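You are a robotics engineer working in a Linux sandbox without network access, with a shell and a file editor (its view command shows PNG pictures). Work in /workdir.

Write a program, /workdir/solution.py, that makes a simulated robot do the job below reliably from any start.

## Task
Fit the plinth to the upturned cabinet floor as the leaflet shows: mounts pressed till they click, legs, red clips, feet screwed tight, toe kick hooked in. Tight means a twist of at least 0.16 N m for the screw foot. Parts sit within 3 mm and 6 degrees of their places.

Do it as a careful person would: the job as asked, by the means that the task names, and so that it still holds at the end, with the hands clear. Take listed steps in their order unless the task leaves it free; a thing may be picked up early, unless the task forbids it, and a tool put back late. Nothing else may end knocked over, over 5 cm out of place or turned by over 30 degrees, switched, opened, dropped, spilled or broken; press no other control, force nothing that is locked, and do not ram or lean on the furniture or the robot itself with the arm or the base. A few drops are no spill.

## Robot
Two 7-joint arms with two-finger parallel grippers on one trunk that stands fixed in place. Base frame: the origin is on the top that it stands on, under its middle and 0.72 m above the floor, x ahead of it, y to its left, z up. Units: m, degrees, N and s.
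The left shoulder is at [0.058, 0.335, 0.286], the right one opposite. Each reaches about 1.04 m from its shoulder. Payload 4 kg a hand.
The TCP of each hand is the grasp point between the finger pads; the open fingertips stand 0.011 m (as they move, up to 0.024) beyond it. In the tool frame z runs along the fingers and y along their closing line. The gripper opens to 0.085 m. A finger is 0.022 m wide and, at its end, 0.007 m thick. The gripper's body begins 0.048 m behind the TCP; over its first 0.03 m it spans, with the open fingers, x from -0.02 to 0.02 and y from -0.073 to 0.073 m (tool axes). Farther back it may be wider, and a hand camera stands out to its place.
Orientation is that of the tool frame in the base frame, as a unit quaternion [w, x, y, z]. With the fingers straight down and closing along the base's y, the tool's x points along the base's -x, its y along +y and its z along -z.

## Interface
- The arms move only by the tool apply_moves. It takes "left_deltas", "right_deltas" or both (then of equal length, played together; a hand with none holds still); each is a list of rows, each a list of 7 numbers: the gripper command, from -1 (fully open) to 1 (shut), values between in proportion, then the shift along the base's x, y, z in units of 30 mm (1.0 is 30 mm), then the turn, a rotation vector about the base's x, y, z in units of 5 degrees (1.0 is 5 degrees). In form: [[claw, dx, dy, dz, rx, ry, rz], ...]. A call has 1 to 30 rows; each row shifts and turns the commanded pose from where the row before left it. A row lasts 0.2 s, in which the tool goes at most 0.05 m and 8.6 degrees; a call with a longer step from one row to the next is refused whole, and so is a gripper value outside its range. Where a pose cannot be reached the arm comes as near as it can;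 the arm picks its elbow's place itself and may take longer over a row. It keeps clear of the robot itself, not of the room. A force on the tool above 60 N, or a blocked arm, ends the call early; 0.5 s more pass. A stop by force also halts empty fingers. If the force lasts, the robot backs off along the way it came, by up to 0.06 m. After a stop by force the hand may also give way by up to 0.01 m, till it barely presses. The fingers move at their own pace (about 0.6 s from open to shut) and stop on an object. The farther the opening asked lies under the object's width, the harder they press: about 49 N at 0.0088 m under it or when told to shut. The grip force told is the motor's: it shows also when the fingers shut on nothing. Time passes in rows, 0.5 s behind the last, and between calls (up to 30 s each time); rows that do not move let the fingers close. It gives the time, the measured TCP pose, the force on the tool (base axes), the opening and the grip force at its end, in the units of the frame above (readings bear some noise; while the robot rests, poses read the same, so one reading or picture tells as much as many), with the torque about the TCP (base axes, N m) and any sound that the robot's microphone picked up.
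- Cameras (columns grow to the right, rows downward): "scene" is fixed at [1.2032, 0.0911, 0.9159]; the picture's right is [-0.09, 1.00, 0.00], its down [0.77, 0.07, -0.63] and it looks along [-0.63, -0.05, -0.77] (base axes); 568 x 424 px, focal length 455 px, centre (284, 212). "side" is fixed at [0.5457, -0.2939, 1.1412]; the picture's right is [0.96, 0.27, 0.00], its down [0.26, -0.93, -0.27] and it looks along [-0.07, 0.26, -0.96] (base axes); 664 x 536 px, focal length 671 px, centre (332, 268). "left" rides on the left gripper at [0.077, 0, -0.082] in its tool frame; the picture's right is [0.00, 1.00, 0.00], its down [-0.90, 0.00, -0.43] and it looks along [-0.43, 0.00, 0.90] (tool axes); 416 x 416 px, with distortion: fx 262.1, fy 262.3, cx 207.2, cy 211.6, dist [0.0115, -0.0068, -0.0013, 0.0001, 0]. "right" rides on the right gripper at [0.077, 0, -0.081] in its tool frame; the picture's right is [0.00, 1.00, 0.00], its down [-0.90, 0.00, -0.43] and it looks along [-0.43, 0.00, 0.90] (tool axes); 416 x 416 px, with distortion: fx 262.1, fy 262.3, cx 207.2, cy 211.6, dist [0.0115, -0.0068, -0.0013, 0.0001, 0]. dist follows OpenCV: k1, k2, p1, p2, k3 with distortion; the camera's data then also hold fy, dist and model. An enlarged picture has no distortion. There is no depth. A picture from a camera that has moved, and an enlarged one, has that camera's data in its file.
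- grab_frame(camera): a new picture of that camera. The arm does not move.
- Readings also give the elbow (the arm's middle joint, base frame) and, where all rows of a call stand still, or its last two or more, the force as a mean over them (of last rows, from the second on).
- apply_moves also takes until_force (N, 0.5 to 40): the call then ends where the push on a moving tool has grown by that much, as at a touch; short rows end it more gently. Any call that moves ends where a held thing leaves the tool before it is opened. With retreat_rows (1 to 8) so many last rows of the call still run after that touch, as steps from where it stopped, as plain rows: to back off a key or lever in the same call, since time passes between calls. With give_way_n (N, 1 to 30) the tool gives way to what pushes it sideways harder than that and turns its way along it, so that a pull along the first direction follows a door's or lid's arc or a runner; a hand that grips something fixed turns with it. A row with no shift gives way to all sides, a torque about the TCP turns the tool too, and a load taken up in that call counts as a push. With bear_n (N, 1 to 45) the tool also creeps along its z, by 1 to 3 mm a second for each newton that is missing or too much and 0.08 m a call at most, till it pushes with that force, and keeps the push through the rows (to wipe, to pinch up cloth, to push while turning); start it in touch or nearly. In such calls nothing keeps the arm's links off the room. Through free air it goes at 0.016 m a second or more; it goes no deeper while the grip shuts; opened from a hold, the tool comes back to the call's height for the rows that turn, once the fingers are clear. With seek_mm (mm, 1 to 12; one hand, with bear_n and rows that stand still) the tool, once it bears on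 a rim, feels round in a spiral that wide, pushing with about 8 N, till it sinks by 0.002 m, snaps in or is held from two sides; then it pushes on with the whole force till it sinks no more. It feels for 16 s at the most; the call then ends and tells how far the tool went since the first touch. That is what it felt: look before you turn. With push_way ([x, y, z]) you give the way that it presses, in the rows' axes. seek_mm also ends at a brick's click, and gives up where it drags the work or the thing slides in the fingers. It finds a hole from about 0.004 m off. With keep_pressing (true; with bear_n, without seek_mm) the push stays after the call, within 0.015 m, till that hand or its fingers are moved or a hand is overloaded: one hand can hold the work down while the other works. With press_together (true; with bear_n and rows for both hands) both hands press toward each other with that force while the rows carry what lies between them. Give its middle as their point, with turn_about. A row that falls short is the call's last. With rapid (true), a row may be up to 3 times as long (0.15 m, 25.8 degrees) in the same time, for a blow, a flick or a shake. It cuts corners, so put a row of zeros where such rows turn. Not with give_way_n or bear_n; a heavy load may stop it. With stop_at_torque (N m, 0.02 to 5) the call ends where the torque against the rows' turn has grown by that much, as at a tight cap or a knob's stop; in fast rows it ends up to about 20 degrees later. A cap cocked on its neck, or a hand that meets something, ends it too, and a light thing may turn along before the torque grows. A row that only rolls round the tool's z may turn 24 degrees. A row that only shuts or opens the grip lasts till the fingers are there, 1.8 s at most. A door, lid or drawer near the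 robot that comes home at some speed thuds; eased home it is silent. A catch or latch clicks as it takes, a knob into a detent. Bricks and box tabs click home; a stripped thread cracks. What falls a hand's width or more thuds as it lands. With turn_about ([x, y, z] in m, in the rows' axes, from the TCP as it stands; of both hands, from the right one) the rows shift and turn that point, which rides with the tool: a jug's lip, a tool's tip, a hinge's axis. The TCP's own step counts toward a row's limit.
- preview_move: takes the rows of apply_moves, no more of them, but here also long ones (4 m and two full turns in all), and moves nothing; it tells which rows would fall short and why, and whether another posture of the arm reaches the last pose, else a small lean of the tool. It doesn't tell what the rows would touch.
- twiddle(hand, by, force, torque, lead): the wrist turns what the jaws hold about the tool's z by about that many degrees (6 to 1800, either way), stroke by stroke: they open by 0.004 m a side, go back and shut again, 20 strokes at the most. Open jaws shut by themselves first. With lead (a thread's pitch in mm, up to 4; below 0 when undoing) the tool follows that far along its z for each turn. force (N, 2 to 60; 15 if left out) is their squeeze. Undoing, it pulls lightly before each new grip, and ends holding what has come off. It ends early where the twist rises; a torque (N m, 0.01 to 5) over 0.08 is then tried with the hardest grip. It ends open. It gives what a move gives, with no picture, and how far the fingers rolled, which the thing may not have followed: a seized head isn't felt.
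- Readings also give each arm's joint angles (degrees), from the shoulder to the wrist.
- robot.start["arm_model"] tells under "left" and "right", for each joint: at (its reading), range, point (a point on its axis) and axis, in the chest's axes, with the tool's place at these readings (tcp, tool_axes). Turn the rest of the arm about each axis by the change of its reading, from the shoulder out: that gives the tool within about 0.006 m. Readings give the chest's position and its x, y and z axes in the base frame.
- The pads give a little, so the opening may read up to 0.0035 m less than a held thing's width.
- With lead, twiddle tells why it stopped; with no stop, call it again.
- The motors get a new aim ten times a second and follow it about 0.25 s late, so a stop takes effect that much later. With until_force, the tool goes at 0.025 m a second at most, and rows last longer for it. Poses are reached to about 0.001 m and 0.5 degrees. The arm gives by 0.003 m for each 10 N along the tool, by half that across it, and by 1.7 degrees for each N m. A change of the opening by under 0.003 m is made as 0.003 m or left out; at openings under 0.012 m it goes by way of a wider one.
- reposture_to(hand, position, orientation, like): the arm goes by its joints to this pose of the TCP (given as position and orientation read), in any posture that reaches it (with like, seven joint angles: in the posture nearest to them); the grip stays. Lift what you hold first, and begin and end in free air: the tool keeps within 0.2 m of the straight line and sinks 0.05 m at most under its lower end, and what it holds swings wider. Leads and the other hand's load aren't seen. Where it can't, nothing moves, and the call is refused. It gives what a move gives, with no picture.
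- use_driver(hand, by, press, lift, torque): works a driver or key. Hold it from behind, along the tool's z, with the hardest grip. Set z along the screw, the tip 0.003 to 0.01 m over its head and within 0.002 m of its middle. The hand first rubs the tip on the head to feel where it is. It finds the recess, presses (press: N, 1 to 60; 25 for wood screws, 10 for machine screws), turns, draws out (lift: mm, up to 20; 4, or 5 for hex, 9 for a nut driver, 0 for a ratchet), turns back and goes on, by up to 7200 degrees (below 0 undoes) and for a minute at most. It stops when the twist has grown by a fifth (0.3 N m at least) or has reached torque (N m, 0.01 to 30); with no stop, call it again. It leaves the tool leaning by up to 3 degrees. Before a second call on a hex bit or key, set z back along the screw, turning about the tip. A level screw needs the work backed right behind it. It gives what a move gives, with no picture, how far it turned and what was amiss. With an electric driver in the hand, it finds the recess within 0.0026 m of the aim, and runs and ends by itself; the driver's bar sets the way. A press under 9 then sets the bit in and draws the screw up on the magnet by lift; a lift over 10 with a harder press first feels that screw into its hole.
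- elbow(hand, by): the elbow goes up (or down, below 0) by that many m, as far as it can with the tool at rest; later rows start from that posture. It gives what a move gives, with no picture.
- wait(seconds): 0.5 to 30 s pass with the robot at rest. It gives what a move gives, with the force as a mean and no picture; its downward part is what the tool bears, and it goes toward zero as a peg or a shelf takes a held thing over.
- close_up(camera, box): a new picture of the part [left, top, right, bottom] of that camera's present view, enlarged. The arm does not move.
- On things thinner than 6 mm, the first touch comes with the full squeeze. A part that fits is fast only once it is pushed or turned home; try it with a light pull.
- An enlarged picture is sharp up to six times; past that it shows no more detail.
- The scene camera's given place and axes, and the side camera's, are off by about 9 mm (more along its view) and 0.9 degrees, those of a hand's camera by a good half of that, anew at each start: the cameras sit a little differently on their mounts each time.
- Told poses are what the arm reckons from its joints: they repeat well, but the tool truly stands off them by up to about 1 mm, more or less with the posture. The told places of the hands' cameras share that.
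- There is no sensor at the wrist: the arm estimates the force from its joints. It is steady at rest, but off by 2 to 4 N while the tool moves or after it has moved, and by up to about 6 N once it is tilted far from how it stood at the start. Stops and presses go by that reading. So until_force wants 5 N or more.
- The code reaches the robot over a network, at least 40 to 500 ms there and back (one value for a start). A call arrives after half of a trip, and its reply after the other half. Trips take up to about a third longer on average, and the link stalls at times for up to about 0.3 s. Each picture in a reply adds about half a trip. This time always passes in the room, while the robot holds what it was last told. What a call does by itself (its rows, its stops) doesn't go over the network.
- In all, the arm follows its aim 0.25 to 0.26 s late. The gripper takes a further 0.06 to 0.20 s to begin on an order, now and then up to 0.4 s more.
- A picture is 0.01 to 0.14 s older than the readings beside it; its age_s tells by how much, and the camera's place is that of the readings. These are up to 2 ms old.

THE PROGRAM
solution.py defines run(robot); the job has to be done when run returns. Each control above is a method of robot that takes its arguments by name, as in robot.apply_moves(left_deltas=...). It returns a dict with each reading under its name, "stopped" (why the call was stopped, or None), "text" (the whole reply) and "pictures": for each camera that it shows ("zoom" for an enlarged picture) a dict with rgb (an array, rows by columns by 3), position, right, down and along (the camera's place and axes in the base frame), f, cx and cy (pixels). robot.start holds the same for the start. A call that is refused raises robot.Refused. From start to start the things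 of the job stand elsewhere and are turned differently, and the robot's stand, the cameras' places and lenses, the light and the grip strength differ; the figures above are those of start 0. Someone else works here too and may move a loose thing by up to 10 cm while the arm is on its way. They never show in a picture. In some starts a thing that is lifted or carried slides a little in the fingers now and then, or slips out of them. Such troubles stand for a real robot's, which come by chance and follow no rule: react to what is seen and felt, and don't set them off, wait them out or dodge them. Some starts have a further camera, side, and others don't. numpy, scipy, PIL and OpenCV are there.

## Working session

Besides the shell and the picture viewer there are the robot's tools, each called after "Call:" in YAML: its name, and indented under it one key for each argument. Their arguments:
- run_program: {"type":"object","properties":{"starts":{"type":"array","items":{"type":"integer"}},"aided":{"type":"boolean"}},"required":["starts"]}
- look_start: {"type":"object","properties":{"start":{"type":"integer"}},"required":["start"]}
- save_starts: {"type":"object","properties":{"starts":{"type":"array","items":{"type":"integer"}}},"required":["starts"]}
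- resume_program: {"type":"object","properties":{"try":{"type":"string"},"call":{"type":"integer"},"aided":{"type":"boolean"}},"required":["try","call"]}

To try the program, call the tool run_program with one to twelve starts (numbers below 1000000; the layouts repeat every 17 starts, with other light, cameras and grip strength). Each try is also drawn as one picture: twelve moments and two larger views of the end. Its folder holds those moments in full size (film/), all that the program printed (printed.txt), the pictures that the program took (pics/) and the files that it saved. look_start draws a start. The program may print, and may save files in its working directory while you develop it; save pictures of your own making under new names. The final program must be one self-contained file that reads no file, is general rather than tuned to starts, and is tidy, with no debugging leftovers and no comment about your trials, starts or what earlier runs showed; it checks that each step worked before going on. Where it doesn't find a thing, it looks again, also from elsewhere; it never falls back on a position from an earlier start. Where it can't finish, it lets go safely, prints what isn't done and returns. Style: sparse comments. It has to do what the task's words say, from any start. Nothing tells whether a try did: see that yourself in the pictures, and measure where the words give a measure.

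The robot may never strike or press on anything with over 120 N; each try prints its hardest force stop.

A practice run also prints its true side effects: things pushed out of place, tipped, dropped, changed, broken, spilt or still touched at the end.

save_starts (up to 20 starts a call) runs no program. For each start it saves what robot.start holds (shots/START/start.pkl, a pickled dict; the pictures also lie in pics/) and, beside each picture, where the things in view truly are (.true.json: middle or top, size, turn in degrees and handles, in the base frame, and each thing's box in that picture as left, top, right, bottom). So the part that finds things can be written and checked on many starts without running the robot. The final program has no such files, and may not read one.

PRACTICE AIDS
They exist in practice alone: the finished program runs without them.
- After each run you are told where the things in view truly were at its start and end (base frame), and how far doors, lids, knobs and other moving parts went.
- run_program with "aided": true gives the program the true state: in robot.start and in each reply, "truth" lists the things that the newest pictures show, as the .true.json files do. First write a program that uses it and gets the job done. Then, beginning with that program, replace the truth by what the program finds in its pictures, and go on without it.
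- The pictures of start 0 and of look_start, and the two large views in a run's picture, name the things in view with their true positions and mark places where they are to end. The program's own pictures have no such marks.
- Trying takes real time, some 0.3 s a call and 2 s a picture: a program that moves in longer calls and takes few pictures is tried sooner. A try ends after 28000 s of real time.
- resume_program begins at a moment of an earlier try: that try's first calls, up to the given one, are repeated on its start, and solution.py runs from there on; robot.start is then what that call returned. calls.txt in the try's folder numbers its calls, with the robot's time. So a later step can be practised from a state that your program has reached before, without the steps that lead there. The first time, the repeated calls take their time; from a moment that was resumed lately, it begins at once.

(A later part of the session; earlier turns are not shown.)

```bash
cd /workdir; cat src/a_base.py src/b_shape.py src/c_view.py src/d_chain.py src/e_models.py
```

```text
"""Fits the plinth to the cabinet floor: mounts, legs, clips, feet and toe kick."""
import functools
import heapq
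import itertools

import cv2
import numpy as np
from scipy.optimize import least_squares
from scipy.spatial.transform import Rotation

MM = 0.001
X, Y, Z = np.eye(3)


class Trouble(Exception):
    """A step did not work; the caller may try it another way."""


# ---------------------------------------------------------------- geometry

def unit(v):
    return v / np.maximum(np.linalg.norm(v, axis=-1, keepdims=True), 1e-12)


def turn(axis, degrees):
    return Rotation.from_rotvec(np.multiply.outer(degrees, axis), degrees=True).as_matrix()


def rotvec(R):
    return Rotation.from_matrix(R).as_rotvec(degrees=True)


def angle(a, b):
    return np.degrees(np.arccos(np.clip(np.sum(unit(a) * unit(b), -1), -1, 1)))


def align(a, b):
    """The least turn that takes direction a to direction b."""
    axis = np.cross(a, b)
    if np.linalg.norm(axis) < 1e-9:
        axis = np.cross(a, X if abs(a[0]) < 0.9 else Y)
    return turn(unit(axis), angle(a, b))


def pose(p=(0, 0, 0), R=np.eye(3)):
    p, R = np.asarray(p, float), np.asarray(R, float)
    T = np.zeros(np.broadcast_shapes(p.shape[:-1], R.shape[:-2]) + (4, 4))
    T[..., :3, :3], T[..., :3, 3], T[..., 3, 3] = R, p, 1
    return T


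def inv(T):
    return np.linalg.inv(T)


def place(T, points):
    return np.asarray(points) @ np.swapaxes(T[..., :3, :3], -1, -2) + (
        T[..., None, :3, 3] if T.ndim > 2 else T[:3, 3])


def shifted(T, by):
    return pose(T[..., :3, 3] + by, T[..., :3, :3])


def heading(v):
    return np.degrees(np.arctan2(v[..., 1], v[..., 0]))


def wrap(degrees):
    return (degrees + 180) % 360 - 180


# ---------------------------------------------------------------- shapes (mm)

def rect(hx, hy, z, x=0.0, y=0.0):
    return [(x + a * hx, y + b * hy, z) for a, b in ((1, 1), (-1, 1), (-1, -1), (1, -1))]


def circle(r, z, x=0.0, y=0.0, n=12):
    return [(x + r * np.cos(a), y + r * np.sin(a), z) for a in np.arange(n) * 2 * np.pi / n]


def block(x0, x1, y0, y1, z0, z1):
    return [rect((x1 - x0) / 2, (y1 - y0) / 2, z, (x0 + x1) / 2, (y0 + y1) / 2) for z in (z0, z1)]


class Shape:
    """Solids lofted through rings, as faces and as points along their edges."""

    def __init__(self, lofts, spacing=2.5, seam=None):
        quads, edges = [], []
        for rings in lofts:
            rings = np.array(rings, float) * MM
            n = rings.shape[1]
            if not np.allclose(rings[0], rings[-1]):
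                ends = np.repeat(rings[[0, -1]].mean(1, keepdims=True), n, 1)
                rings = np.concatenate([ends[:1], rings, ends[1:]])
            a, b = rings[:-1], rings[1:]
            q = np.stack([a, np.roll(a, -1, 1), np.roll(b, -1, 1), b], 2)
            normal = self.facing(q)
            quads += list(q.reshape(-1, 4, 3))
            for k, j in itertools.product(range(len(q)), range(n)):
                edges.append((q[k, j, 0], q[k, j, 1], normal[k - 1, j], normal[k, j], False))
                edges.append((q[k, j, 0], q[k, j, 3], normal[k, j - 1], normal[k, j], n > 4))
        self.quads = np.array(quads)
        self.normals = self.facing(self.quads)
        self.corners = np.unique(self.quads.reshape(-1, 3).round(6), axis=0)
        self.radius = np.linalg.norm(self.corners, axis=1).max()
        rows = []
        for a, b, n1, n2, smooth in edges:
            length = np.linalg.norm(b - a)
            if length > 0.9 * MM and angle(n1, n2) > 2:
                count = max(1, round(length / MM / spacing))
                rows += [(*(a + (b - a) * (i + 0.5) / count), *((b - a) / length), *n1, *n2, smooth)
                         for i in range(count)]
        rows = np.array(rows)
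        if seam:
            rows = rows[~seam(*(rows[:, :3] / MM).T)]
        self.points, self.along, self.n1, self.n2 = np.split(rows[:, :12], 4, 1)
        self.smooth = rows[:, 12] > 0

    @staticmethod
    def facing(q):
        return unit(np.cross(q[..., 2, :] - q[..., 0, :], q[..., 3, :] - q[..., 1, :]))

    def covers(self, eye, points, behind=0.3 * MM):
        """Which points this shape hides from the eye (all in its own frame)."""
        q = self.quads - eye
        reach = np.einsum("fi,fi->f", q[:, 0], self.normals)
        front = reach < 0
        q, rays = q[front], (points - eye).T
        inside = (np.cross(q, np.roll(q, -1, 1)) @ rays <= 1e-13).all(1)
        return (inside & (self.normals[front] @ rays < reach[front, None] - behind)).any(0)

    def visible(self, eye):
        """Indices of the edge points seen from the eye, and which lie on the outline."""
        rays = eye - self.points
        f1, f2 = (np.einsum("ni,ni->n", rays, n) > 0 for n in (self.n1, self.n2))
        seen = np.flatnonzero((f1 != f2) | (f1 & f2 & ~self.smooth))
        seen = seen[~self.covers(eye, self.points[seen])]
        out = unit(np.cross(self.along[seen], rays[seen]))
        out *= np.sign(np.einsum("ni,ni->n", out, self.n1[seen] + self.n2[seen]))[:, None]
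        outline = (f1 != f2)[seen] & ~self.covers(eye, self.points[seen] + 0.8 * MM * out, -1.0)
        return seen, out, outline


# ---------------------------------------------------------------- pictures

def hidden_from(eye, points, blockers):
    hidden = np.zeros(len(points), bool)
    for shape, T in blockers:
        back = inv(T)
        hidden |= shape.covers(place(back, eye), place(back, points), -0.002)
    return hidden


class View:
    """One picture with the camera's pose (x right, y down, z along)."""

    def __init__(self, picture, camera, tool):
        self.rgb = cv2.GaussianBlur(picture["rgb"].astype(np.float32), (0, 0), 0.7)
        self.f = float(picture["f"])
        self.centre = np.array([picture["cx"], picture["cy"]]) - 0.5
        self.size = np.array(self.rgb.shape[1::-1])
        self.camera, self.tool = camera, tool
        self.T = tool @ camera.mount
        self.blockers = []

    @property
    def eye(self):
        return self.T[:3, 3]

    def project(self, points):
        q = (points - self.eye) @ self.T[:3, :3]
        return self.f * q[..., :2] / np.maximum(q[..., 2:], 1e-3) + self.centre

    def depth(self, points):
        return (points - self.eye) @ self.T[:3, 2]

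    def rays(self, pixels):
        q = (np.asarray(pixels) - self.centre) / self.f
        return np.concatenate([q, np.ones_like(q[..., :1])], -1) @ self.T[:3, :3].T

    def on_plane(self, pixels, z):
        rays = self.rays(pixels)
        return self.eye + rays * (z - self.eye[2]) / np.minimum(rays[..., 2:], -1e-3)

    def sample(self, pixels, image=None):
        grid = pixels.reshape(len(pixels), -1, 2).astype(np.float32)
        image = self.rgb if image is None else image
        found = cv2.remap(image, grid, None, cv2.INTER_LINEAR, borderMode=cv2.BORDER_REPLICATE)
        return found.reshape(pixels.shape[:-1] + image.shape[2:])

    def shows(self, points, margin=3):
        uv = self.project(points)
        ok = ((uv > margin) & (uv < self.size - 1 - margin)).all(-1) & (self.depth(points) > 0.02)
        return ok & ~hidden_from(self.eye, points, self.blockers)

    def edges(self, points, along, reach):
        """Looks across each edge for the likeliest step in colour: the plane it lies in."""
        uv = self.project(points)
        tangent = unit(self.project(points + 1e-4 * along) - uv)
        normal = tangent[:, ::-1] * (1, -1)
        span = max(reach * self.f / np.median(self.depth(points)), 1.5)
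        step = max(1.0, span / 12)
        offsets = np.arange(-np.ceil(span / step) - 2, np.ceil(span / step) + 3) * step
        grid = (uv[:, None, None] + offsets[:, None, None] * normal[:, None, None]
                + np.array([-3, -1.5, 0, 1.5, 3])[:, None] * tangent[:, None, None])
        strip = self.sample(grid).mean(2)
        jump = np.linalg.norm(strip[:, 2:] - strip[:, :-2], axis=2)
        level = np.linalg.norm(strip[:, 2:] + strip[:, :-2], axis=2) / 2
        contrast = (jump / (level + 25))[:, 1:-1]
        left, mid, right = jump[:, :-2], jump[:, 1:-1], jump[:, 2:]
        where = offsets[2:-2] + step * np.clip(0.5 * (left - right) / np.minimum(
            left - 2 * mid + right, -1e-6), -0.5, 0.5)
        merit = (np.tanh(contrast / 0.15) * np.exp(-0.7 * (where / span) ** 2)
                 * ((mid >= left) & (mid > right)))
        best = np.arange(len(uv)), merit.argmax(1)
        hit = uv + where[best][:, None] * normal
        planes = unit(np.cross(self.rays(hit), self.rays(hit + tangent)))
        return planes, np.tanh(contrast[best] / 0.1) ** 2 * (merit[best] > 0)


def edge_terms(shape, T, view, seen, reach):
    """Misfit (m), weight and derivative by (shift, turn) of each visible edge point."""
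    arm = shape.points[seen] @ T[:3, :3].T
    points = arm + T[:3, 3]
    planes, weight = view.edges(points, shape.along[seen] @ T[:3, :3].T, reach)
    misfit = np.einsum("ni,ni->n", planes, points - view.eye)
    return misfit, weight, np.hstack([planes, np.cross(arm, planes)])


def in_sight(shape, T, view):
    seen, out, outline = shape.visible(place(inv(T), view.eye))
    ok = view.shows(place(T, shape.points[seen]))
    return seen[ok], out[ok], outline[ok]


def fit(shape, T, views, reaches=(5, 3.5, 2.5, 1.5, 1, 0.7, 0.7), stiffness=None):
    """Pulls the shape's edges onto those of the pictures; stiffness (6 x 6) holds it near T."""
    moved = np.zeros(6)
    for reach in np.array(reaches) * MM:
        H = np.diag([1e-2] * 3 + [1e-5] * 3)
        g = np.zeros(6)
        for view in views:
            seen, _, outline = in_sight(shape, T, view)
            if len(seen) > 3:
                misfit, weight, J = edge_terms(shape, T, view, seen, reach)
                weight = weight * np.where(outline, 1, 0.5) / (1 + (2.5 * misfit / reach) ** 2)
                H, g = H + J.T @ (J * weight[:, None]), g + J.T @ (weight * misfit)
        if stiffness is not None:
            H, g = H + stiffness, g + stiffness @ moved
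        step = -np.linalg.solve(H, g)
        moved += step
        T = pose(T[:3, 3] + step[:3], Rotation.from_rotvec(step[3:]).as_matrix() @ T[:3, :3])
    return T


# ---------------------------------------------------------------- kinematics

UPPER, FORE, HAND = 0.4208, 0.3143, 0.3095
LIMITS = np.array([175, 126, 175, 145, 175, 117, 175])
DOWN = np.diag([-1.0, 1, -1])


def about(axis, degrees):
    """Turns about y (1) or z (2), for arrays of angles."""
    c, s = np.cos(np.radians(degrees)), np.sin(np.radians(degrees))
    i, j = (axis + 1) % 3, (axis + 2) % 3
    R = np.zeros(np.shape(degrees) + (3, 3))
    R[..., axis, axis], R[..., i, i], R[..., j, j], R[..., j, i], R[..., i, j] = 1, c, c, s, -s
    return R


def seen_in(R, v):
    return np.einsum("...ji,...j->...i", R, v)


class Chain:
    """A seven-joint arm whose joints turn about z, y, z, y, z, y, z when it points straight up."""

    def __init__(self, shoulder):
        self.shoulder = np.asarray(shoulder, float)
        self.out = np.sign(shoulder[1])
        self.signs = np.array([-1, 1, 1, 1, 1, 1, 1] if self.out > 0 else [1, 1, -1, 1, -1, 1, -1])

    def forward(self, q):
        """Elbow, wrist and tool pose."""
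        q = np.moveaxis(np.asarray(q, float), -1, 0)
        R = about(2, q[0]) @ about(1, q[1])
        elbow = self.shoulder + R @ (0, 0.0118 * self.out, UPPER)
        R = R @ about(2, q[2]) @ about(1, q[3])
        wrist = elbow + R @ (0, -0.013 * self.out, FORE)
        R = R @ about(2, q[4]) @ about(1, q[5]) @ about(2, q[6] + 180)
        return elbow, wrist, pose(wrist + HAND * R[..., 2], R)

    def backward(self, T, swivel, lean=1, flip=1):
        """Joint angles for tool poses and elbow swivels; NaN where out of reach."""
        goal = T[..., :3, 3] - HAND * T[..., :3, 2] - self.shoulder
        swivel = np.radians(swivel)[..., None]
        error = 0.0
        for _ in range(3):
            v = goal - error
            d = np.linalg.norm(v, axis=-1, keepdims=True)
            u, up = v / d, unit(Z - v * v[..., 2:] / d ** 2)
            along = (UPPER ** 2 - FORE ** 2 + d ** 2) / (2 * d)
            aside = np.sqrt(np.where(abs(along) < UPPER, UPPER ** 2 - along ** 2, np.nan))
            e = along * u + aside * (np.cos(swivel) * up + np.sin(swivel) * np.cross(up, u))
            q0, q1 = heading(e * np.asarray(lean)[..., None]), lean * angle(e, Z)
            R = about(2, q0) @ about(1, q1)
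            fore = seen_in(R, v - e)
            q2, q3 = heading(fore), angle(fore, Z)
            R4 = R @ about(2, q2) @ about(1, q3)
            error = self.out * (0.0118 * R[..., 1] - 0.013 * R4[..., 1])
        W = np.swapaxes(R4, -1, -2) @ T[..., :3, :3]
        side = np.asarray(flip)[..., None]
        return np.stack([q0, q1, q2, q3, heading(W[..., 2] * side), flip * angle(W[..., 2], Z),
                         heading(W[..., 2, :2] * (1, -1) * side)], -1)

    def postures(self, T):
        """Many postures for each tool pose, and the strain of each (inf if impossible)."""
        swivel, lean, flip = np.array(list(itertools.product(range(-75, 76, 15), (1, -1), (1, -1)))).T
        q = self.backward(T[..., None, :, :], swivel, lean, flip)
        return q, self.strain(q) + (swivel / 45) ** 2 + 0.3 * (lean < 0) + 0.5 * (flip < 0)

    @staticmethod
    def strain(q):
        room = LIMITS - abs(q)
        room[..., 3] = np.minimum(room[..., 3], q[..., 3] - 10)
        cost = (np.maximum(1 - room / 25, 0) ** 2).sum(-1) * 3 + np.maximum(1 - abs(q[..., 5]) / 25, 0)
        return np.where(room.min(-1) > 3, cost, np.inf)
# ---------------------------------------------------------------- solids (given in mm)

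def slab(x0, x1, y0, y1, z0, z1):
    return np.array([x0 + x1, y0 + y1, z0 + z1, abs(x1 - x0), abs(y1 - y0), abs(z1 - z0), 0, 0]) / 2 * MM


def rod(r, z0, z1, x=0, y=0):
    return np.array([x, y, (z0 + z1) / 2, 0, 0, (z1 - z0) / 2, r, 0]) * MM


def extent(solids):
    return solids[:, 3:6] + solids[:, 6:7] * (1, 1, 0) + solids[:, 7:]


def distance(solids, points):
    """Signed distance to solids: rows of middle, half size, radius in plan and radius all round."""
    x, y, z = np.moveaxis(abs(points[..., None, :] - solids[:, :3]) - solids[:, 3:6], -1, 0)
    plan = np.hypot(np.maximum(x, 0), np.maximum(y, 0)) + np.minimum(np.maximum(x, y), 0) - solids[:, 6]
    gap = np.hypot(np.maximum(plan, 0), np.maximum(z, 0)) + np.minimum(np.maximum(plan, z), 0)
    return (gap - solids[:, 7]).min(-1)


def balls(solids, largest=0.02):
    """Spheres that fill the solids and stand out of them a little."""
    found = []
    for middle, half in zip(solids[:, :3], extent(solids)):
        r = np.clip(half.min(), 0.00325, largest)
        spans = [np.linspace(-h + 0.6 * r, h - 0.6 * r, int(np.ceil((h - 0.6 * r) / r * 1.25)) + 1)
                 if h > 1.05 * r else [0.0] for h in half]
        found += [(*(middle + p), r) for p in itertools.product(*spans)]
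    return np.array(found)


def carried(T, spheres):
    centres = place(T, spheres[:, :3])
    return np.concatenate([centres, np.broadcast_to(spheres[:, 3:], centres.shape[:-1] + (1,))], -1)


def outline(solids):
    """The shape of the solids, for what they hide."""
    rings = [[circle(r, z + s * hz, x, y) if r else rect(hx, hy, z + s * hz, x, y) for s in (-1, 1)]
             for x, y, z, hx, hy, hz, r, _ in solids / MM]
    return Shape(rings, spacing=100)


class Body:
    def __init__(self, solids, T=np.eye(4), shape=None):
        self.solids, self.T, self.shape = np.array(solids), T, shape
        self.low = (self.solids[:, :3] - extent(self.solids)).min(0)
        self.high = (self.solids[:, :3] + extent(self.solids)).max(0)


def clearance(bodies, spheres, most=0.03):
    """The least gap between each set of spheres and the bodies or the bench top."""
    flat = spheres.reshape(-1, 4)
    centres, radii = flat[:, :3], flat[:, 3]
    gaps = np.minimum(centres[:, 2] - radii, most)
    low, high, reach = centres.min(0), centres.max(0), radii[:, None] + most
    for body in bodies:
        middle = place(body.T, (body.low + body.high) / 2)
        if np.linalg.norm(middle - np.clip(middle, low, high)) > np.linalg.norm(body.high - body.low) / 2 + reach.max():
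            continue
        local = (centres - body.T[:3, 3]) @ body.T[:3, :3]
        near = np.flatnonzero(((local > body.low - reach) & (local < body.high + reach)).all(1))
        gaps[near] = np.minimum(gaps[near], distance(body.solids, local[near]) - radii[near])
    return gaps.reshape(spheres.shape[:-1]).min(-1)


# ---------------------------------------------------------------- the gripper

FULL_OPEN = 0.085


def fingertip(width):
    """How far the fingertips stand beyond the TCP."""
    return np.sqrt(0.05715 ** 2 - (width / 2 - 0.005) ** 2) - 0.0325


class Hand:
    """The gripper at an opening of so many whole millimetres."""

    def __init__(self, opening):
        h, t = opening / 2, fingertip(opening * MM) / MM
        fingers = [slab(-x, x, s * y0, s * y1, z0, z1) for s in (1, -1) for x, y0, y1, z0, z1 in (
            (11, h, h + 6.5, t - 42.5, t), (8, h + 6.5, h + 13, t - 42, t - 8),
            (18, h + 4, h + 30, t - 64, t - 44), (14, 36, max(61, h + 28), -100, t - 60))]
        self.front = np.array(fingers + [slab(-20, 20, -42, 42, -90, -51)])
        self.solids = np.vstack([self.front, slab(-36, 36, -36, 36, -150, -92), slab(-54, -31, -14, 14, -120, -78),
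                                 slab(40, 96, -15, 15, -122, -80), slab(0, 76, -45, 45, -195, -150)])
        self.balls = balls(self.solids)

    def shape(self):
        return outline(self.front)


@functools.cache
def hand_at(opening):
    return Hand(opening)


def hand(width):
    return hand_at(int(np.clip(round(width / MM), 0, 85)))


# ---------------------------------------------------------------- the jig, from the middle of the floor

FLOOR_TOP = 0.032
CORNERS = np.array([(x, y, 0) for y in (-45, 65) for x in (-115, 115)]) * MM
HOLES = np.array([corner + (x, 0, FLOOR_TOP) for corner in CORNERS for x in (-0.016, 0.016)])
JIG = np.array([slab(-160, 160, -105, 105, 14, 32), slab(-440, 440, -140, 190, 0, 14),
                slab(-390, -210, -112.5, 37.5, 14, 28), slab(185, 415, 85, 135, 14, 29),
                slab(-110, 110, -117, 117, 14, 26), slab(-172, 172, -63, 63, 14, 26)]
               + [slab(x - 9, x + 9, y - 6, y + 6, 14, 42) for x in (-60, 60) for y in (144, 168)])
```

```bash
cd /workdir; cat src/g_arm.py
```

```text
# ---------------------------------------------------------------- cameras and arms

def camera_pose(picture):
    axes = np.column_stack([picture[k] for k in ("right", "down", "along")])
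    return pose(picture["position"], Rotation.from_matrix(axes).as_matrix())


class Camera:
    """A fixed camera, or one that rides on an arm; mount is its pose as measured."""

    def __init__(self, rig, name, arm=None):
        picture = rig.robot.start["pictures"][name]
        self.rig, self.name, self.arm = rig, name, arm
        self.told = inv(arm.T) @ camera_pose(picture) if arm else camera_pose(picture)
        self.mount = self.told
        self.f, self.centre = picture["f"], np.array([picture["cx"], picture["cy"]])
        self.size = np.array(picture["rgb"].shape[1::-1])

    def enlarge(self, low, high):
        box = [int(v) for v in (*low, *high)]
        return self.rig.call("close_up", camera=self.name, box=box)["pictures"]["zoom"]

    def view(self, picture):
        tool = np.eye(4)
        if self.arm:
            tool = pose(self.arm.T[:3, 3], camera_pose(picture)[:3, :3] @ self.told[:3, :3].T)
        view = View(picture, self, tool)
        view.blockers = [(hand(arm.width).shape, arm.T) for arm in self.rig.arms]
        return view

    def close_up(self, points):
        """A picture enlarged to just hold the points."""
        q = place(inv((self.arm.T if self.arm else np.eye(4)) @ self.mount), points)
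        pixels = self.f * q[:, :2] / np.maximum(q[:, 2:], 0.02) + self.centre
        low, high = np.clip(pixels.min(0), 0, self.size), np.clip(pixels.max(0), 0, self.size)
        side = int(np.clip(1.1 * (high - low).max() + 16, 80, self.size.min()))
        low = np.clip((low + high - side) // 2, 0, self.size - side)
        return self.view(self.enlarge(low, low + side))

    def panorama(self, tiles=2):
        """The whole view, put together from enlarged tiles."""
        size, span = self.size * tiles, self.size // tiles + 4
        whole = {"f": self.f * tiles, "cx": self.centre[0] * tiles, "cy": self.centre[1] * tiles}
        rgb = np.zeros((size[1], size[0], 3), np.uint8)
        for cell in itertools.product(range(tiles), repeat=2):
            low = np.array(cell) * (self.size - span) // (tiles - 1)
            tile = self.enlarge(low, low + span)
            s = whole["f"] / tile["f"]
            warp = np.array([[s, 0, whole["cx"] - 0.5 - s * (tile["cx"] - 0.5)],
                             [0, s, whole["cy"] - 0.5 - s * (tile["cy"] - 0.5)]])
            (u0, v0), (u1, v1) = np.array(cell) * self.size, (np.array(cell) + 1) * self.size
            rgb[v0:v1, u0:u1] = cv2.warpAffine(tile["rgb"], warp, tuple(size), flags=cv2.INTER_CUBIC,
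                                               borderMode=cv2.BORDER_REPLICATE)[v0:v1, u0:u1]
        return self.view({**tile, **whole, "rgb": rgb})


class Arm(Chain):
    LEVERS = np.radians([0.8, 0.8, 0.6, 0.6, 0.35, 0.35, 0.17])

    def __init__(self, rig, side):
        start = rig.robot.start
        points = start["arm_model"][side]["point"]
        super().__init__(np.add(start["chest position"], (*points[0][:2], points[1][2])))
        self.rig, self.side = rig, side
        self.read(start)
        self.claw = -1.0
        self.load = self.grip = None
        self.camera = Camera(rig, side, self)
        column = np.array([rod(50, 0, 335, *self.shoulder[:2] / MM)])
        self.column = Body(column, shape=outline(column))

    def read(self, reply):
        if f"{self.side}_position" in reply:
            w, x, y, z = reply[f"{self.side}_orientation"]
            self.T = pose(reply[f"{self.side}_position"], Rotation.from_quat([x, y, z, w]).as_matrix())
            self.q = self.signs * reply[f"{self.side}_joint angles"]
            self.width = reply[f"{self.side}_grip_width"]
            self.force = np.array(reply[f"{self.side}_wrist_force"])

    @property
    def other(self):
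        return next(arm for arm in self.rig.arms if arm is not self)

    # ---- where the arm has room

    def links(self, q):
        """Spheres along the upper arm, those beyond it up to the gripper, and the tool pose."""
        elbow, wrist, T = self.forward(q)

        def along(a, b, shares, r):
            centres = a[..., None, :] + np.array(shares)[:, None] * (b - a)[..., None, :]
            return np.concatenate([centres, np.full(centres.shape[:-1] + (1,), r)], -1)

        upper = along(self.shoulder + 0 * elbow, elbow, np.linspace(0.2, 1, 8), 0.062)
        lower = np.concatenate([along(elbow, wrist, np.linspace(0.15, 1, 7), 0.056),
                                along(wrist, T[..., :3, 3], (0.13, 0.26, 0.39, 0.5), 0.052)], -2)
        return upper, lower, T

    def bodies(self, q=None, width=None):
        """This arm as an obstacle."""
        upper, lower, T = self.links(self.q if q is None else q)
        spheres = np.vstack([upper, lower])
        return [Body(np.column_stack([spheres[:, :3], np.zeros((len(spheres), 4)), spheres[:, 3] + 0.01])),
                Body(hand(self.width if width is None else width).solids, T)]

    def link_room(self, q, bodies):
        upper, lower, T = self.links(q)
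        fist = carried(T, np.array([(0, 0, -0.08, 0.07), (0.07, 0, -0.1, 0.03), (0.05, 0, -0.17, 0.045)]))
        far = np.concatenate([lower[..., 4:, :], fist], -2)
        fold = np.linalg.norm(far[..., None, :3] - upper[..., None, :5, :3], axis=-1) - far[..., 3:] - 0.062
        return np.minimum.reduce([clearance(bodies, np.concatenate([upper, lower], -2)) - 0.005,
                                  clearance([self.column], lower) - 0.005, fold.min((-1, -2))])

    def room(self, q, bodies):
        """The least gap of the arm, as it is gripping now, in each posture."""
        spheres = hand(self.width).balls
        if self.load:
            spheres = np.vstack([spheres, carried(self.grip, self.load.kind.balls)])
        return np.minimum(self.link_room(q, bodies),
                          clearance(bodies + [self.column], carried(self.forward(q)[2], spheres)))

    def posture(self, poses, bodies, near=None):
        """Cost and joint angles of the best posture that goes through these tool poses in a row."""
        q, strain = self.postures(np.asarray(poses))
        cost = strain.max(0) + np.where((abs(np.diff(q, axis=0)) < 45).all((0, 2)), 0, np.inf)
        if near is not None:
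            cost = cost + np.nan_to_num(abs(q[0] - near).max(-1)) / 120
        some = np.flatnonzero(np.isfinite(cost))
        if not len(some):
            return np.inf, None
        cost = cost[some] + cramp(self.link_room(q[:, some], bodies).min(0), 0.025)
        return cost.min(), q[0, some[cost.argmin()]]

    def passable(self, a, b, bodies):
        """Whether the straight way between two postures is clear, and high over the loose things."""
        steps = int(np.linalg.norm((b - a) * self.LEVERS) / 0.012) + 3
        q = np.linspace(a, b, steps)
        gaps = self.room(q, bodies)
        T = self.forward(q)[2]
        tips = place(T, self.grip[:3, 3][None] if self.load else np.zeros((1, 3)))[:, 0]
        away = np.linalg.norm(tips - tips[[0, -1], None], axis=-1)
        least = np.minimum((gaps[[0, -1], None] + 0.25 * away).min(0), 0.02) - 0.002
        lowest = np.minimum((tips[[0, -1], 2, None] + 0.25 * away).min(0), 0.13) - 0.012
        return bool((gaps >= least).all() and (tips[:, 2] >= lowest).all())

    def route(self, goal, bodies):
        """Postures to go through on the way to the goal, or None."""
        if self.passable(self.q, goal, bodies):
            return [goal]
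        random = np.random.default_rng(self.rig.calls)
        nodes = [self.q, goal]
        for q in (self.q, goal, (self.q + goal) / 2):
            for rise in (0.05, 0.12, 0.24):
                options, strain = self.postures(shifted(self.forward(q)[2], rise * Z))
                cost = strain + np.nan_to_num(abs(options - q).max(-1)) / 10
                nodes += [options[cost.argmin()]] * bool(np.isfinite(cost.min()))
        known = {(0, 1): False}
        for extra in (0, 60, 150):
            fresh = self.q + random.uniform(0, 1, (extra, 1)) * (goal - self.q) + random.normal(0, 1, (extra, 7)) * (
                20, 20, 20, 20, 20, 20, 45) - (0, 15, 0, 0, 0, 0, 0)
            nodes += list(fresh[np.isfinite(self.strain(fresh))]) if extra else []
            gaps = self.room(np.array(nodes), bodies)
            times = abs(np.array(nodes)[:, None] - nodes).max(-1) / 20 + 1.5
            times += 4 * np.maximum(self.forward(np.array(nodes))[2][:, 2, 3] - 0.2, 0)
            queue, done = [(times[0, 1], 0.0, [0])], set()
            while queue:
                _, spent, way = heapq.heappop(queue)
                edge = tuple(way[-2:])
                if way[-1] in done:
                    continue
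                if len(way) > 1 and edge not in known:
                    known[edge] = self.passable(nodes[edge[0]], nodes[edge[1]], bodies)
                if len(way) > 1 and not known[edge]:
                    continue
                if way[-1] == 1:
                    return [nodes[k] for k in way[1:]]
                done.add(way[-1])
                for k in range(1, len(nodes)):
                    if k not in done and (k == 1 or gaps[k] > 0.012):
                        cost = spent + times[way[-1], k]
                        heapq.heappush(queue, (cost + times[k, 1] * (k != 1), cost, way + [k]))
        return None

    # ---- moving

    def rows(self, rows, **options):
        rows = [[self.claw, *map(float, row)] for row in rows]
        return self.rig.call("apply_moves", **{f"{self.side}_deltas": rows}, **options)

    def slide(self, T, pace=0.04, **options):
        """A straight move; tells why it stopped early, if it did."""
        shift, spin = T[:3, 3] - self.T[:3, 3], rotvec(T[:3, :3] @ self.T[:3, :3].T)
        count = int(np.clip(np.ceil(max(np.linalg.norm(shift) / pace, np.linalg.norm(spin) / 6)), 1, 30))
        return self.rows([np.r_[shift / 0.03, spin / 5] / count] * count, **options)["stopped"]

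    def jaws(self, width):
        self.claw = float(np.clip(1 - 2 * width / FULL_OPEN, -1, 1))
        self.rows([np.zeros(6)])

    def swing(self, goal):
        """Goes straight by the joints, in pieces along which the tool strays little."""
        way = self.forward(np.linspace(self.q, goal, 15))[2]
        p = way[:, :3, 3]
        stray = np.linalg.norm(p - np.linspace(p[0], p[-1], 15), axis=1).max()
        if stray > 0.16 or p[:, 2].min() < min(p[0, 2], p[-1, 2]) - 0.035:
            self.swing((self.q + goal) / 2)
            return self.swing(goal)
        x, y, z, w = Rotation.from_matrix(way[-1, :3, :3]).as_quat().tolist()
        reply = self.rig.call("reposture_to", hand=self.side, position=p[-1].tolist(), orientation=[w, x, y, z],
                              like=(goal * self.signs).tolist())
        if reply["stopped"]:
            raise Trouble(f"the {self.side} arm was stopped on its way: {reply['stopped']}")

    def go(self, goal):
        way = self.route(goal, self.rig.obstacles(self) + self.other.bodies())
        if way is None:
            raise Trouble(f"no clear way for the {self.side} arm")
        for q in way:
            self.swing(q)

    def park(self):
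        """Out to its own side, clear of the work and of the other arm."""
        home = pose(self.shoulder + (0.32, 0.24 * self.out, 0.13), turn(Z, 180 + 35 * self.out) @ DOWN)
        if np.linalg.norm(self.T[:3, 3] - home[:3, 3]) > 0.02:
            options = [(*self.posture([home @ pose(R=turn(Z, a))], self.rig.obstacles(self), self.q), a)
                       for a in range(-120, 121, 30)]
            self.go(min(options, key=lambda option: option[0] + abs(option[2]) / 200)[1])


def cramp(gap, wanted):
    """The cost of a gap that is smaller than wanted."""
    return np.where(gap > 0, 3 * np.maximum(1 - gap / wanted, 0) ** 2, np.inf)


def cheapest(bounds, weigh, most=400):
    """The best of many options; weigh(k) gives (cost, plan) and is never under bounds[k]."""
    best = (np.inf, None)
    for k in np.argsort(bounds, kind="stable")[:most]:
        if bounds[k] >= best[0]:
            break
        best = min(best, weigh(k), key=lambda option: option[0])
    return best


class Rig:
    """The robot and what is known of the things round it."""

    def __init__(self, robot):
        self.robot = robot
        self.calls = 0
        self.heard = []
        self.arms = [Arm(self, side) for side in ("left", "right")]
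        self.fixed = [Camera(self, name) for name in ("scene", "side") if name in robot.start["pictures"]]
        self.mast = Body([rod(60, 0, 1200)], shape=outline(np.array([rod(40, 0, 1200)])))
        self.fixtures = [Body([slab(150, 1500, -1000, 1000, 0, 200)])]
        self.parts = []

    def call(self, name, **arguments):
        try:
            reply = getattr(self.robot, name)(**arguments)
        except self.robot.Refused as refusal:
            raise Trouble(f"{name} was refused: {refusal}") from None
        finally:
            self.calls += 1
        for arm in self.arms:
            arm.read(reply)
        if reply.get("heard"):
            self.heard.append(str(reply["heard"]))
        return reply

    def obstacles(self, arm, but=()):
        spared = (arm.load, *but)
        return self.fixtures + [self.mast, arm.other.column] + [p for p in self.parts if p not in spared]

    def blockers(self, but=()):
        bodies = self.fixtures + [self.mast] + [arm.column for arm in self.arms] + self.parts
        return [(body.shape, body.T) for body in bodies if body.shape and body not in but]

    def viewpoint(self, arm, spots, distance, earlier):
        """The cost and posture for seeing the spots well, and otherwise than the earlier views."""
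        middle = spots.mean(0)
        ways = np.array([turn(Z, a) @ turn(Y, b) @ Z for b in (12, 27, 42) for a in range(0, 360, 30)])
        hidden = np.array([hidden_from(middle + distance * way, spots, self.blockers()).mean() for way in ways])
        for view in earlier:
            hidden += np.maximum(1 - angle(ways, view.eye - middle) / 45, 0) ** 2
        aimed = np.array([pose(middle + distance * way, align(Z, way) @ turn(Z, roll) @ DOWN @ turn(X, -9))
                          for way in ways for roll in range(0, 360, 30)])
        tools = aimed @ inv(arm.camera.mount)
        bounds = 12 * np.repeat(hidden, 12) + (angle(tools[:, :3, 2], -Z) / 40) ** 2
        for view in earlier:
            if view.camera is arm.camera:
                bounds += np.maximum(1 - angle(tools[:, :3, 0], view.tool[:3, 0]) / 90, 0) ** 2 * 3
        bodies = self.obstacles(arm)

        def weigh(k):
            cost, q = arm.posture([tools[k]], bodies, arm.q)
            return cost + bounds[k] + (0 if q is None else cramp(arm.room(q, bodies) - 0.01, 0.02)), q

        return cheapest(bounds + arm.postures(tools)[1].min(-1), weigh)

    def look(self, spots, distance, earlier=(), arms=None, tiles=2):
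        """A new view of the spots by whichever hand's camera gets there best."""
        options = [(*self.viewpoint(arm, spots, distance, earlier), arm) for arm in arms or self.arms]
        cost, q, arm = min(options, key=lambda option: option[0])
        if not np.isfinite(cost):
            raise Trouble("no place to look from")
        arm.other.park()
        if arm.claw > -1 and not arm.load:
            arm.jaws(FULL_OPEN)
        arm.go(q)
        self.call("wait", seconds=0.5)
        return arm.camera.panorama(tiles) if tiles > 1 else arm.camera.close_up(spots)
```

```bash
cd /workdir; cat src/h_floor.py; cat exp7.py; cat dev.py; cat cat.sh; cat show.py; cat tab.py
```

```text
# ---------------------------------------------------------------- the floor, and the cameras measured by it

def grid(xs, ys, z=0.0):
    x, y = np.meshgrid(xs, ys)
    return np.stack([x, y, np.full(x.shape, z)], -1)


def dark_spots(view, middle, reach):
    """Round dark spots of a hole's size in the plane of the floor."""
    steps = np.arange(-reach, reach, MM)
    plane = grid(middle[0] + steps, middle[1] + steps, FLOOR_TOP)
    pixels = view.project(plane)
    grey = view.sample(pixels).mean(2)
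    ground = cv2.medianBlur(grey.astype(np.uint8), 21) + 1.0
    dark = 1 - grey / ground
    inside = ((pixels > 4) & (pixels < view.size - 5)).all(-1)
    count, _, stats, centres = cv2.connectedComponentsWithStats(((dark > 0.33) & inside).astype(np.uint8))
    spots = []
    for (_, _, w, h, area), centre in zip(stats[1:], centres[1:]):
        u, v = centre.round().astype(int)
        if 25 < area < 95 and max(w, h) < 14 and area > 0.55 * w * h and 9 < min(u, v) and max(u, v) < len(steps) - 10:
            patch = np.s_[v - 9:v + 10, u - 9:u + 10]
            radius = np.linalg.norm(plane[patch] - plane[v, u], axis=-1)
            if inside[patch].all() and dark[patch][radius > 0.008].max() < 0.25:
                weight = np.clip(dark[patch] / dark[patch].max() - 0.25, 0, 0.4) * (radius < 0.008)
                spots.append(np.tensordot(weight, plane[patch], 2) / weight.sum())
    return np.reshape(spots, (-1, 3))


def match_holes(spots, near=None):
    """The floor's pose that puts most holes on spots, and the pairs (hole, spot)."""
    best = (0, None, [])
    spans = np.linalg.norm(spots[:, None] - spots, axis=-1)
    for a, b in itertools.combinations(range(len(HOLES)), 2):
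        span = np.linalg.norm(HOLES[b] - HOLES[a])
        for i, j in np.argwhere(abs(spans - span) < 0.002 + 0.07 * span):
            R = turn(Z, heading(spots[j] - spots[i]) - heading(HOLES[b] - HOLES[a]))
            T = pose((spots[i] + spots[j] - R @ (HOLES[a] + HOLES[b])) / 2, R)
            if near is not None and (angle(R[:, 0], near[:3, 0]) > 5
                                     or np.linalg.norm(T[:3, 3] - near[:3, 3]) > 0.045):
                continue
            holes = spots[i] + (HOLES - HOLES[a]) @ R.T * spans[i, j] / span
            misses = np.linalg.norm(holes[:, None] - spots, axis=-1)
            merit = np.maximum(1 - (misses.min(1) / 0.008) ** 2, 0).sum()
            if merit > best[0]:
                best = merit, T, [(k, misses[k].argmin()) for k in np.flatnonzero(misses.min(1) < 0.007)]
    return best[1:]


def find_floor(view):
    """The jig's pose, or None; the holes lie nearer to the floor's back edge than to its front."""
    T, pairs = match_holes(dark_spots(view, (0.55, 0), 0.55))
    if len(pairs) < 6:
        return None

    def colours(T, ys):
        points = place(T, grid(np.r_[-150:-115:5, 120:155:5] * MM, np.multiply(ys, MM), FLOOR_TOP).reshape(-1, 3))
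        return np.log(view.sample(view.project(points)) + 5)

    middle = np.median(colours(T, (-10, 10, 30)), 0)
    options = T, T @ pose((0, 0.02, 0), turn(Z, 180))
    return min(options, key=lambda T: np.linalg.norm(colours(T, (-98, -94, -90)) - middle, axis=1).mean())


def calibrate(views, jig):
    """Fits the jig's pose and the cameras' mounts to the holes; gives the pose and each view's count."""
    cameras = list(dict.fromkeys(view.camera for view in views))
    sightings = []
    for view in views:
        spots = dark_spots(view, jig[:3, 3], 0.23)
        pairs = match_holes(spots, jig)[1] if len(spots) else []
        holes, found = np.array(pairs if len(pairs) >= 4 else np.zeros((0, 2)), int).T
        sightings.append((HOLES[holes], (view.project(spots[found]) - view.centre) / view.f))

    def unpack(x):
        mounts = [camera.told @ pose(v[:3] * MM, Rotation.from_rotvec(v[3:], degrees=True).as_matrix())
                  for camera, v in zip(cameras, x[3:].reshape(-1, 6))]
        return jig @ pose((*x[:2] * MM, 0), turn(Z, x[2])), dict(zip(cameras, mounts))

    def misses(x):
        T, mounts = unpack(x)
        found = [0.3 * (x[3:].reshape(-1, 6) / (5, 5, 5, 0.6, 0.6, 0.6)).ravel()]
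        for view, (holes, rays) in zip(views, sightings):
            q = place(inv(view.tool @ mounts[view.camera]) @ T, holes)
            found.append((q[:, :2] - rays * q[:, 2:]).ravel() / MM * (1 if view.camera.arm else 0.6))
        return np.concatenate(found)

    x = least_squares(misses, np.zeros(3 + 6 * len(cameras))).x
    T, mounts = unpack(least_squares(misses, x, loss="soft_l1", f_scale=0.5).x)
    for camera in cameras:
        camera.mount = mounts[camera]
    for view in views:
        view.T = view.tool @ view.camera.mount
    return T, [len(holes) for holes, _ in sightings]
import pickle,time
LOGF=open('log.txt','w')
def log(*a): print(*a,file=LOGF,flush=True)
def run(robot):
    np.set_printoptions(precision=4,suppress=True,linewidth=170)
    t0=time.time(); rig=Rig(robot); out=[]; truth={}
    orig=rig.call
    def call(name,**k):
        r=orig(name,**k)
        for t in r.get('truth') or []: truth[(t['name'],tuple(t['centre']))]=t
        extra={k:v for k,v in r.items() if k.startswith('the ') or k=='heard'}
        if name!='close_up' or extra: log(name,r.get('time_s'),r.get('stopped'),extra,round(time.time()-t0))
        return r
    rig.call=call
    oview=Camera.view
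    def view(self,picture):
        v=oview(self,picture); out.append(dict(pic=picture,cam=self.name,told=self.told,tool=v.tool,hands=[(a.width,a.T) for a in rig.arms],q=[a.q for a in rig.arms])); return v
    Camera.view=view
    try:
        for arm in rig.arms: arm.slide(shifted(arm.T,Z*max(0,0.38-arm.T[2,3])))
        for arm in rig.arms: arm.park()
        views=[rig.fixed[0].panorama(3)]
        jig=find_floor(views[0]); log('jig',jig[:3,3],heading(jig[:3,0]))
        rig.fixtures=[Body(JIG,jig,outline(JIG)),Body([slab(-600,600,-200,220,0,115)],jig),Body([slab(-280,280,240,480,0,265)],jig,outline(np.array([slab(-200,200,330,400,0,230),slab(-160,160,152,160,0,112)])))]
        for arm,x in zip(rig.arms[::-1],(-0.33,0.35)):
            mine=[]
            spots=place(jig,grid(x+np.linspace(-.15,.15,5),np.linspace(-.15,.26,6),0.035).reshape(-1,3))
            for k in range(3): mine.append(rig.look(spots,0.45,mine,[arm],3)); log('view',mine[-1].eye,arm.q.round())
            cal=[]
            for k in range(2): cal.append(rig.look(place(jig,grid([-.15,0,.15],[-.1,0,.15],0.035).reshape(-1,3)),0.38,cal+mine[-1:],[arm],2)); log('cal',cal[-1].eye,arm.q.round())
            views+=mine+cal
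        jig,n=calibrate(views,jig); log('jig',jig[:3,3],heading(jig[:3,0]),n)
        for a in rig.arms: d=inv(a.camera.told)@a.camera.mount; log(d[:3,3]*1e3,rotvec(d[:3,:3]))
    finally:
        pickle.dump(dict(views=out,truth=list(truth.values())),open('survey.pkl','wb'))
import glob,pickle,sys,time
import numpy as np
np.set_printoptions(precision=4,suppress=True,linewidth=170)
for _f in sorted(glob.glob('/workdir/src/*.py')): exec(compile(open(_f).read(),_f,'exec'),globals())
from show import sheet
def overlay(view,items,scale=1):
    im=np.clip(255*(view.rgb/255)**0.6,0,255).astype(np.uint8)
    if scale!=1: im=cv2.resize(im,None,fx=scale,fy=scale,interpolation=cv2.INTER_CUBIC)
    for shape,T in items:
        seen,_,ol=in_sight(shape,T,view)
        for p,o in zip((view.project(place(T,shape.points[seen]))+.5)*scale-.5,ol):
            cv2.circle(im,(int(p[0]*16),int(p[1]*16)),12,(0,255,0) if o else (0,200,255),-1,cv2.LINE_AA,4)
    return im
class FakeCam:
    def __init__(s,name,told): s.name=name; s.told=s.mount=told; s.arm=name in('left','right')
def load(path):
    D=pickle.load(open(path,'rb')); cams={}; views=[]
    for d in D['views']:
        c=cams.setdefault(d['cam'],FakeCam(d['cam'],d['told'])); v=View(d['pic'],c,d['tool'])
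        v.blockers=[(hand(w).shape,T) for w,T in d['hands']]; v.q=d['q']; views.append(v)
    return views,D['truth']
def u8(v): return np.clip(v.rgb,0,255).astype(np.uint8)
ALL=list(range(16))+[50]
def survey(s):
    d,J,m=pickle.load(open(f'/workdir/data/{s}.pkl','rb')); vs,tr=load(d+'/survey.pkl')
    for v in vs: v.camera.mount=m[v.camera.name]; v.T=v.tool@v.camera.mount
    return vs,tr,J
#!/bin/bash
# usage: cat.sh [tail files]: builds solution.py from src/ plus the given files
python3 - "$@" <<'PY'
import glob,sys
parts=[open(f).read().strip('\n') for f in sorted(glob.glob('/workdir/src/*.py'))+sys.argv[1:]]
open('/workdir/solution.py','w').write('\n\n\n'.join(parts)+'\n')
PY
import pickle,sys
from PIL import Image, ImageDraw
def sheet(items,out,cols,size=None):
    ims=[Image.fromarray(a) for _,a in items]
    if size: ims=[i.resize((size,size*i.size[1]//i.size[0]),Image.LANCZOS) for i in ims]
    w=max(i.size[0] for i in ims); h=max(i.size[1] for i in ims)
    W=Image.new('RGB',(w*cols,h*((len(ims)+cols-1)//cols)))
    for k,i in enumerate(ims):
        W.paste(i,((k%cols)*w,(k//cols)*h)); ImageDraw.Draw(W).text(((k%cols)*w+3,(k//cols)*h+3),str(items[k][0]),fill=(255,255,0))
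    W.save(out)
if __name__=='__main__':
    D=pickle.load(open(sys.argv[1],'rb')); tags=sys.argv[4:]
    sheet([(f"{k} {d['tag']}",d['pic']['rgb']) for k,d in enumerate(D) if d['tag'] in tags],'v/a.png',int(sys.argv[2]),int(sys.argv[3]))
import json,glob,pickle,sys
import numpy as np
for s in sys.argv[1:]:
    seen={}
    for f in glob.glob(f'shots/{s}/pics/*.true.json'):
        for t in json.load(open(f))['things']:
            seen[(t['name'],tuple(t['centre']))]=t
    d=pickle.load(open(f'shots/{s}/start.pkl','rb'))
    print('==',s,list(d['pictures']),d['left_position'],d['right_position'],d['chest position'], d['arm_model']['left']['point'][0], d['arm_model']['right']['point'][0])
    for k in sorted(seen):
        t=seen[k]; print('  ',t['name'][-8:].rjust(8),t['centre'],t['size'] if t['name'] in('toe kick',) else '',t['yaw'],t['tilt'],t['foot_top_z'],{a:b for a,b in t.items() if a not in('name','centre','size','yaw','tilt','foot_top_z','box')} or '')
```

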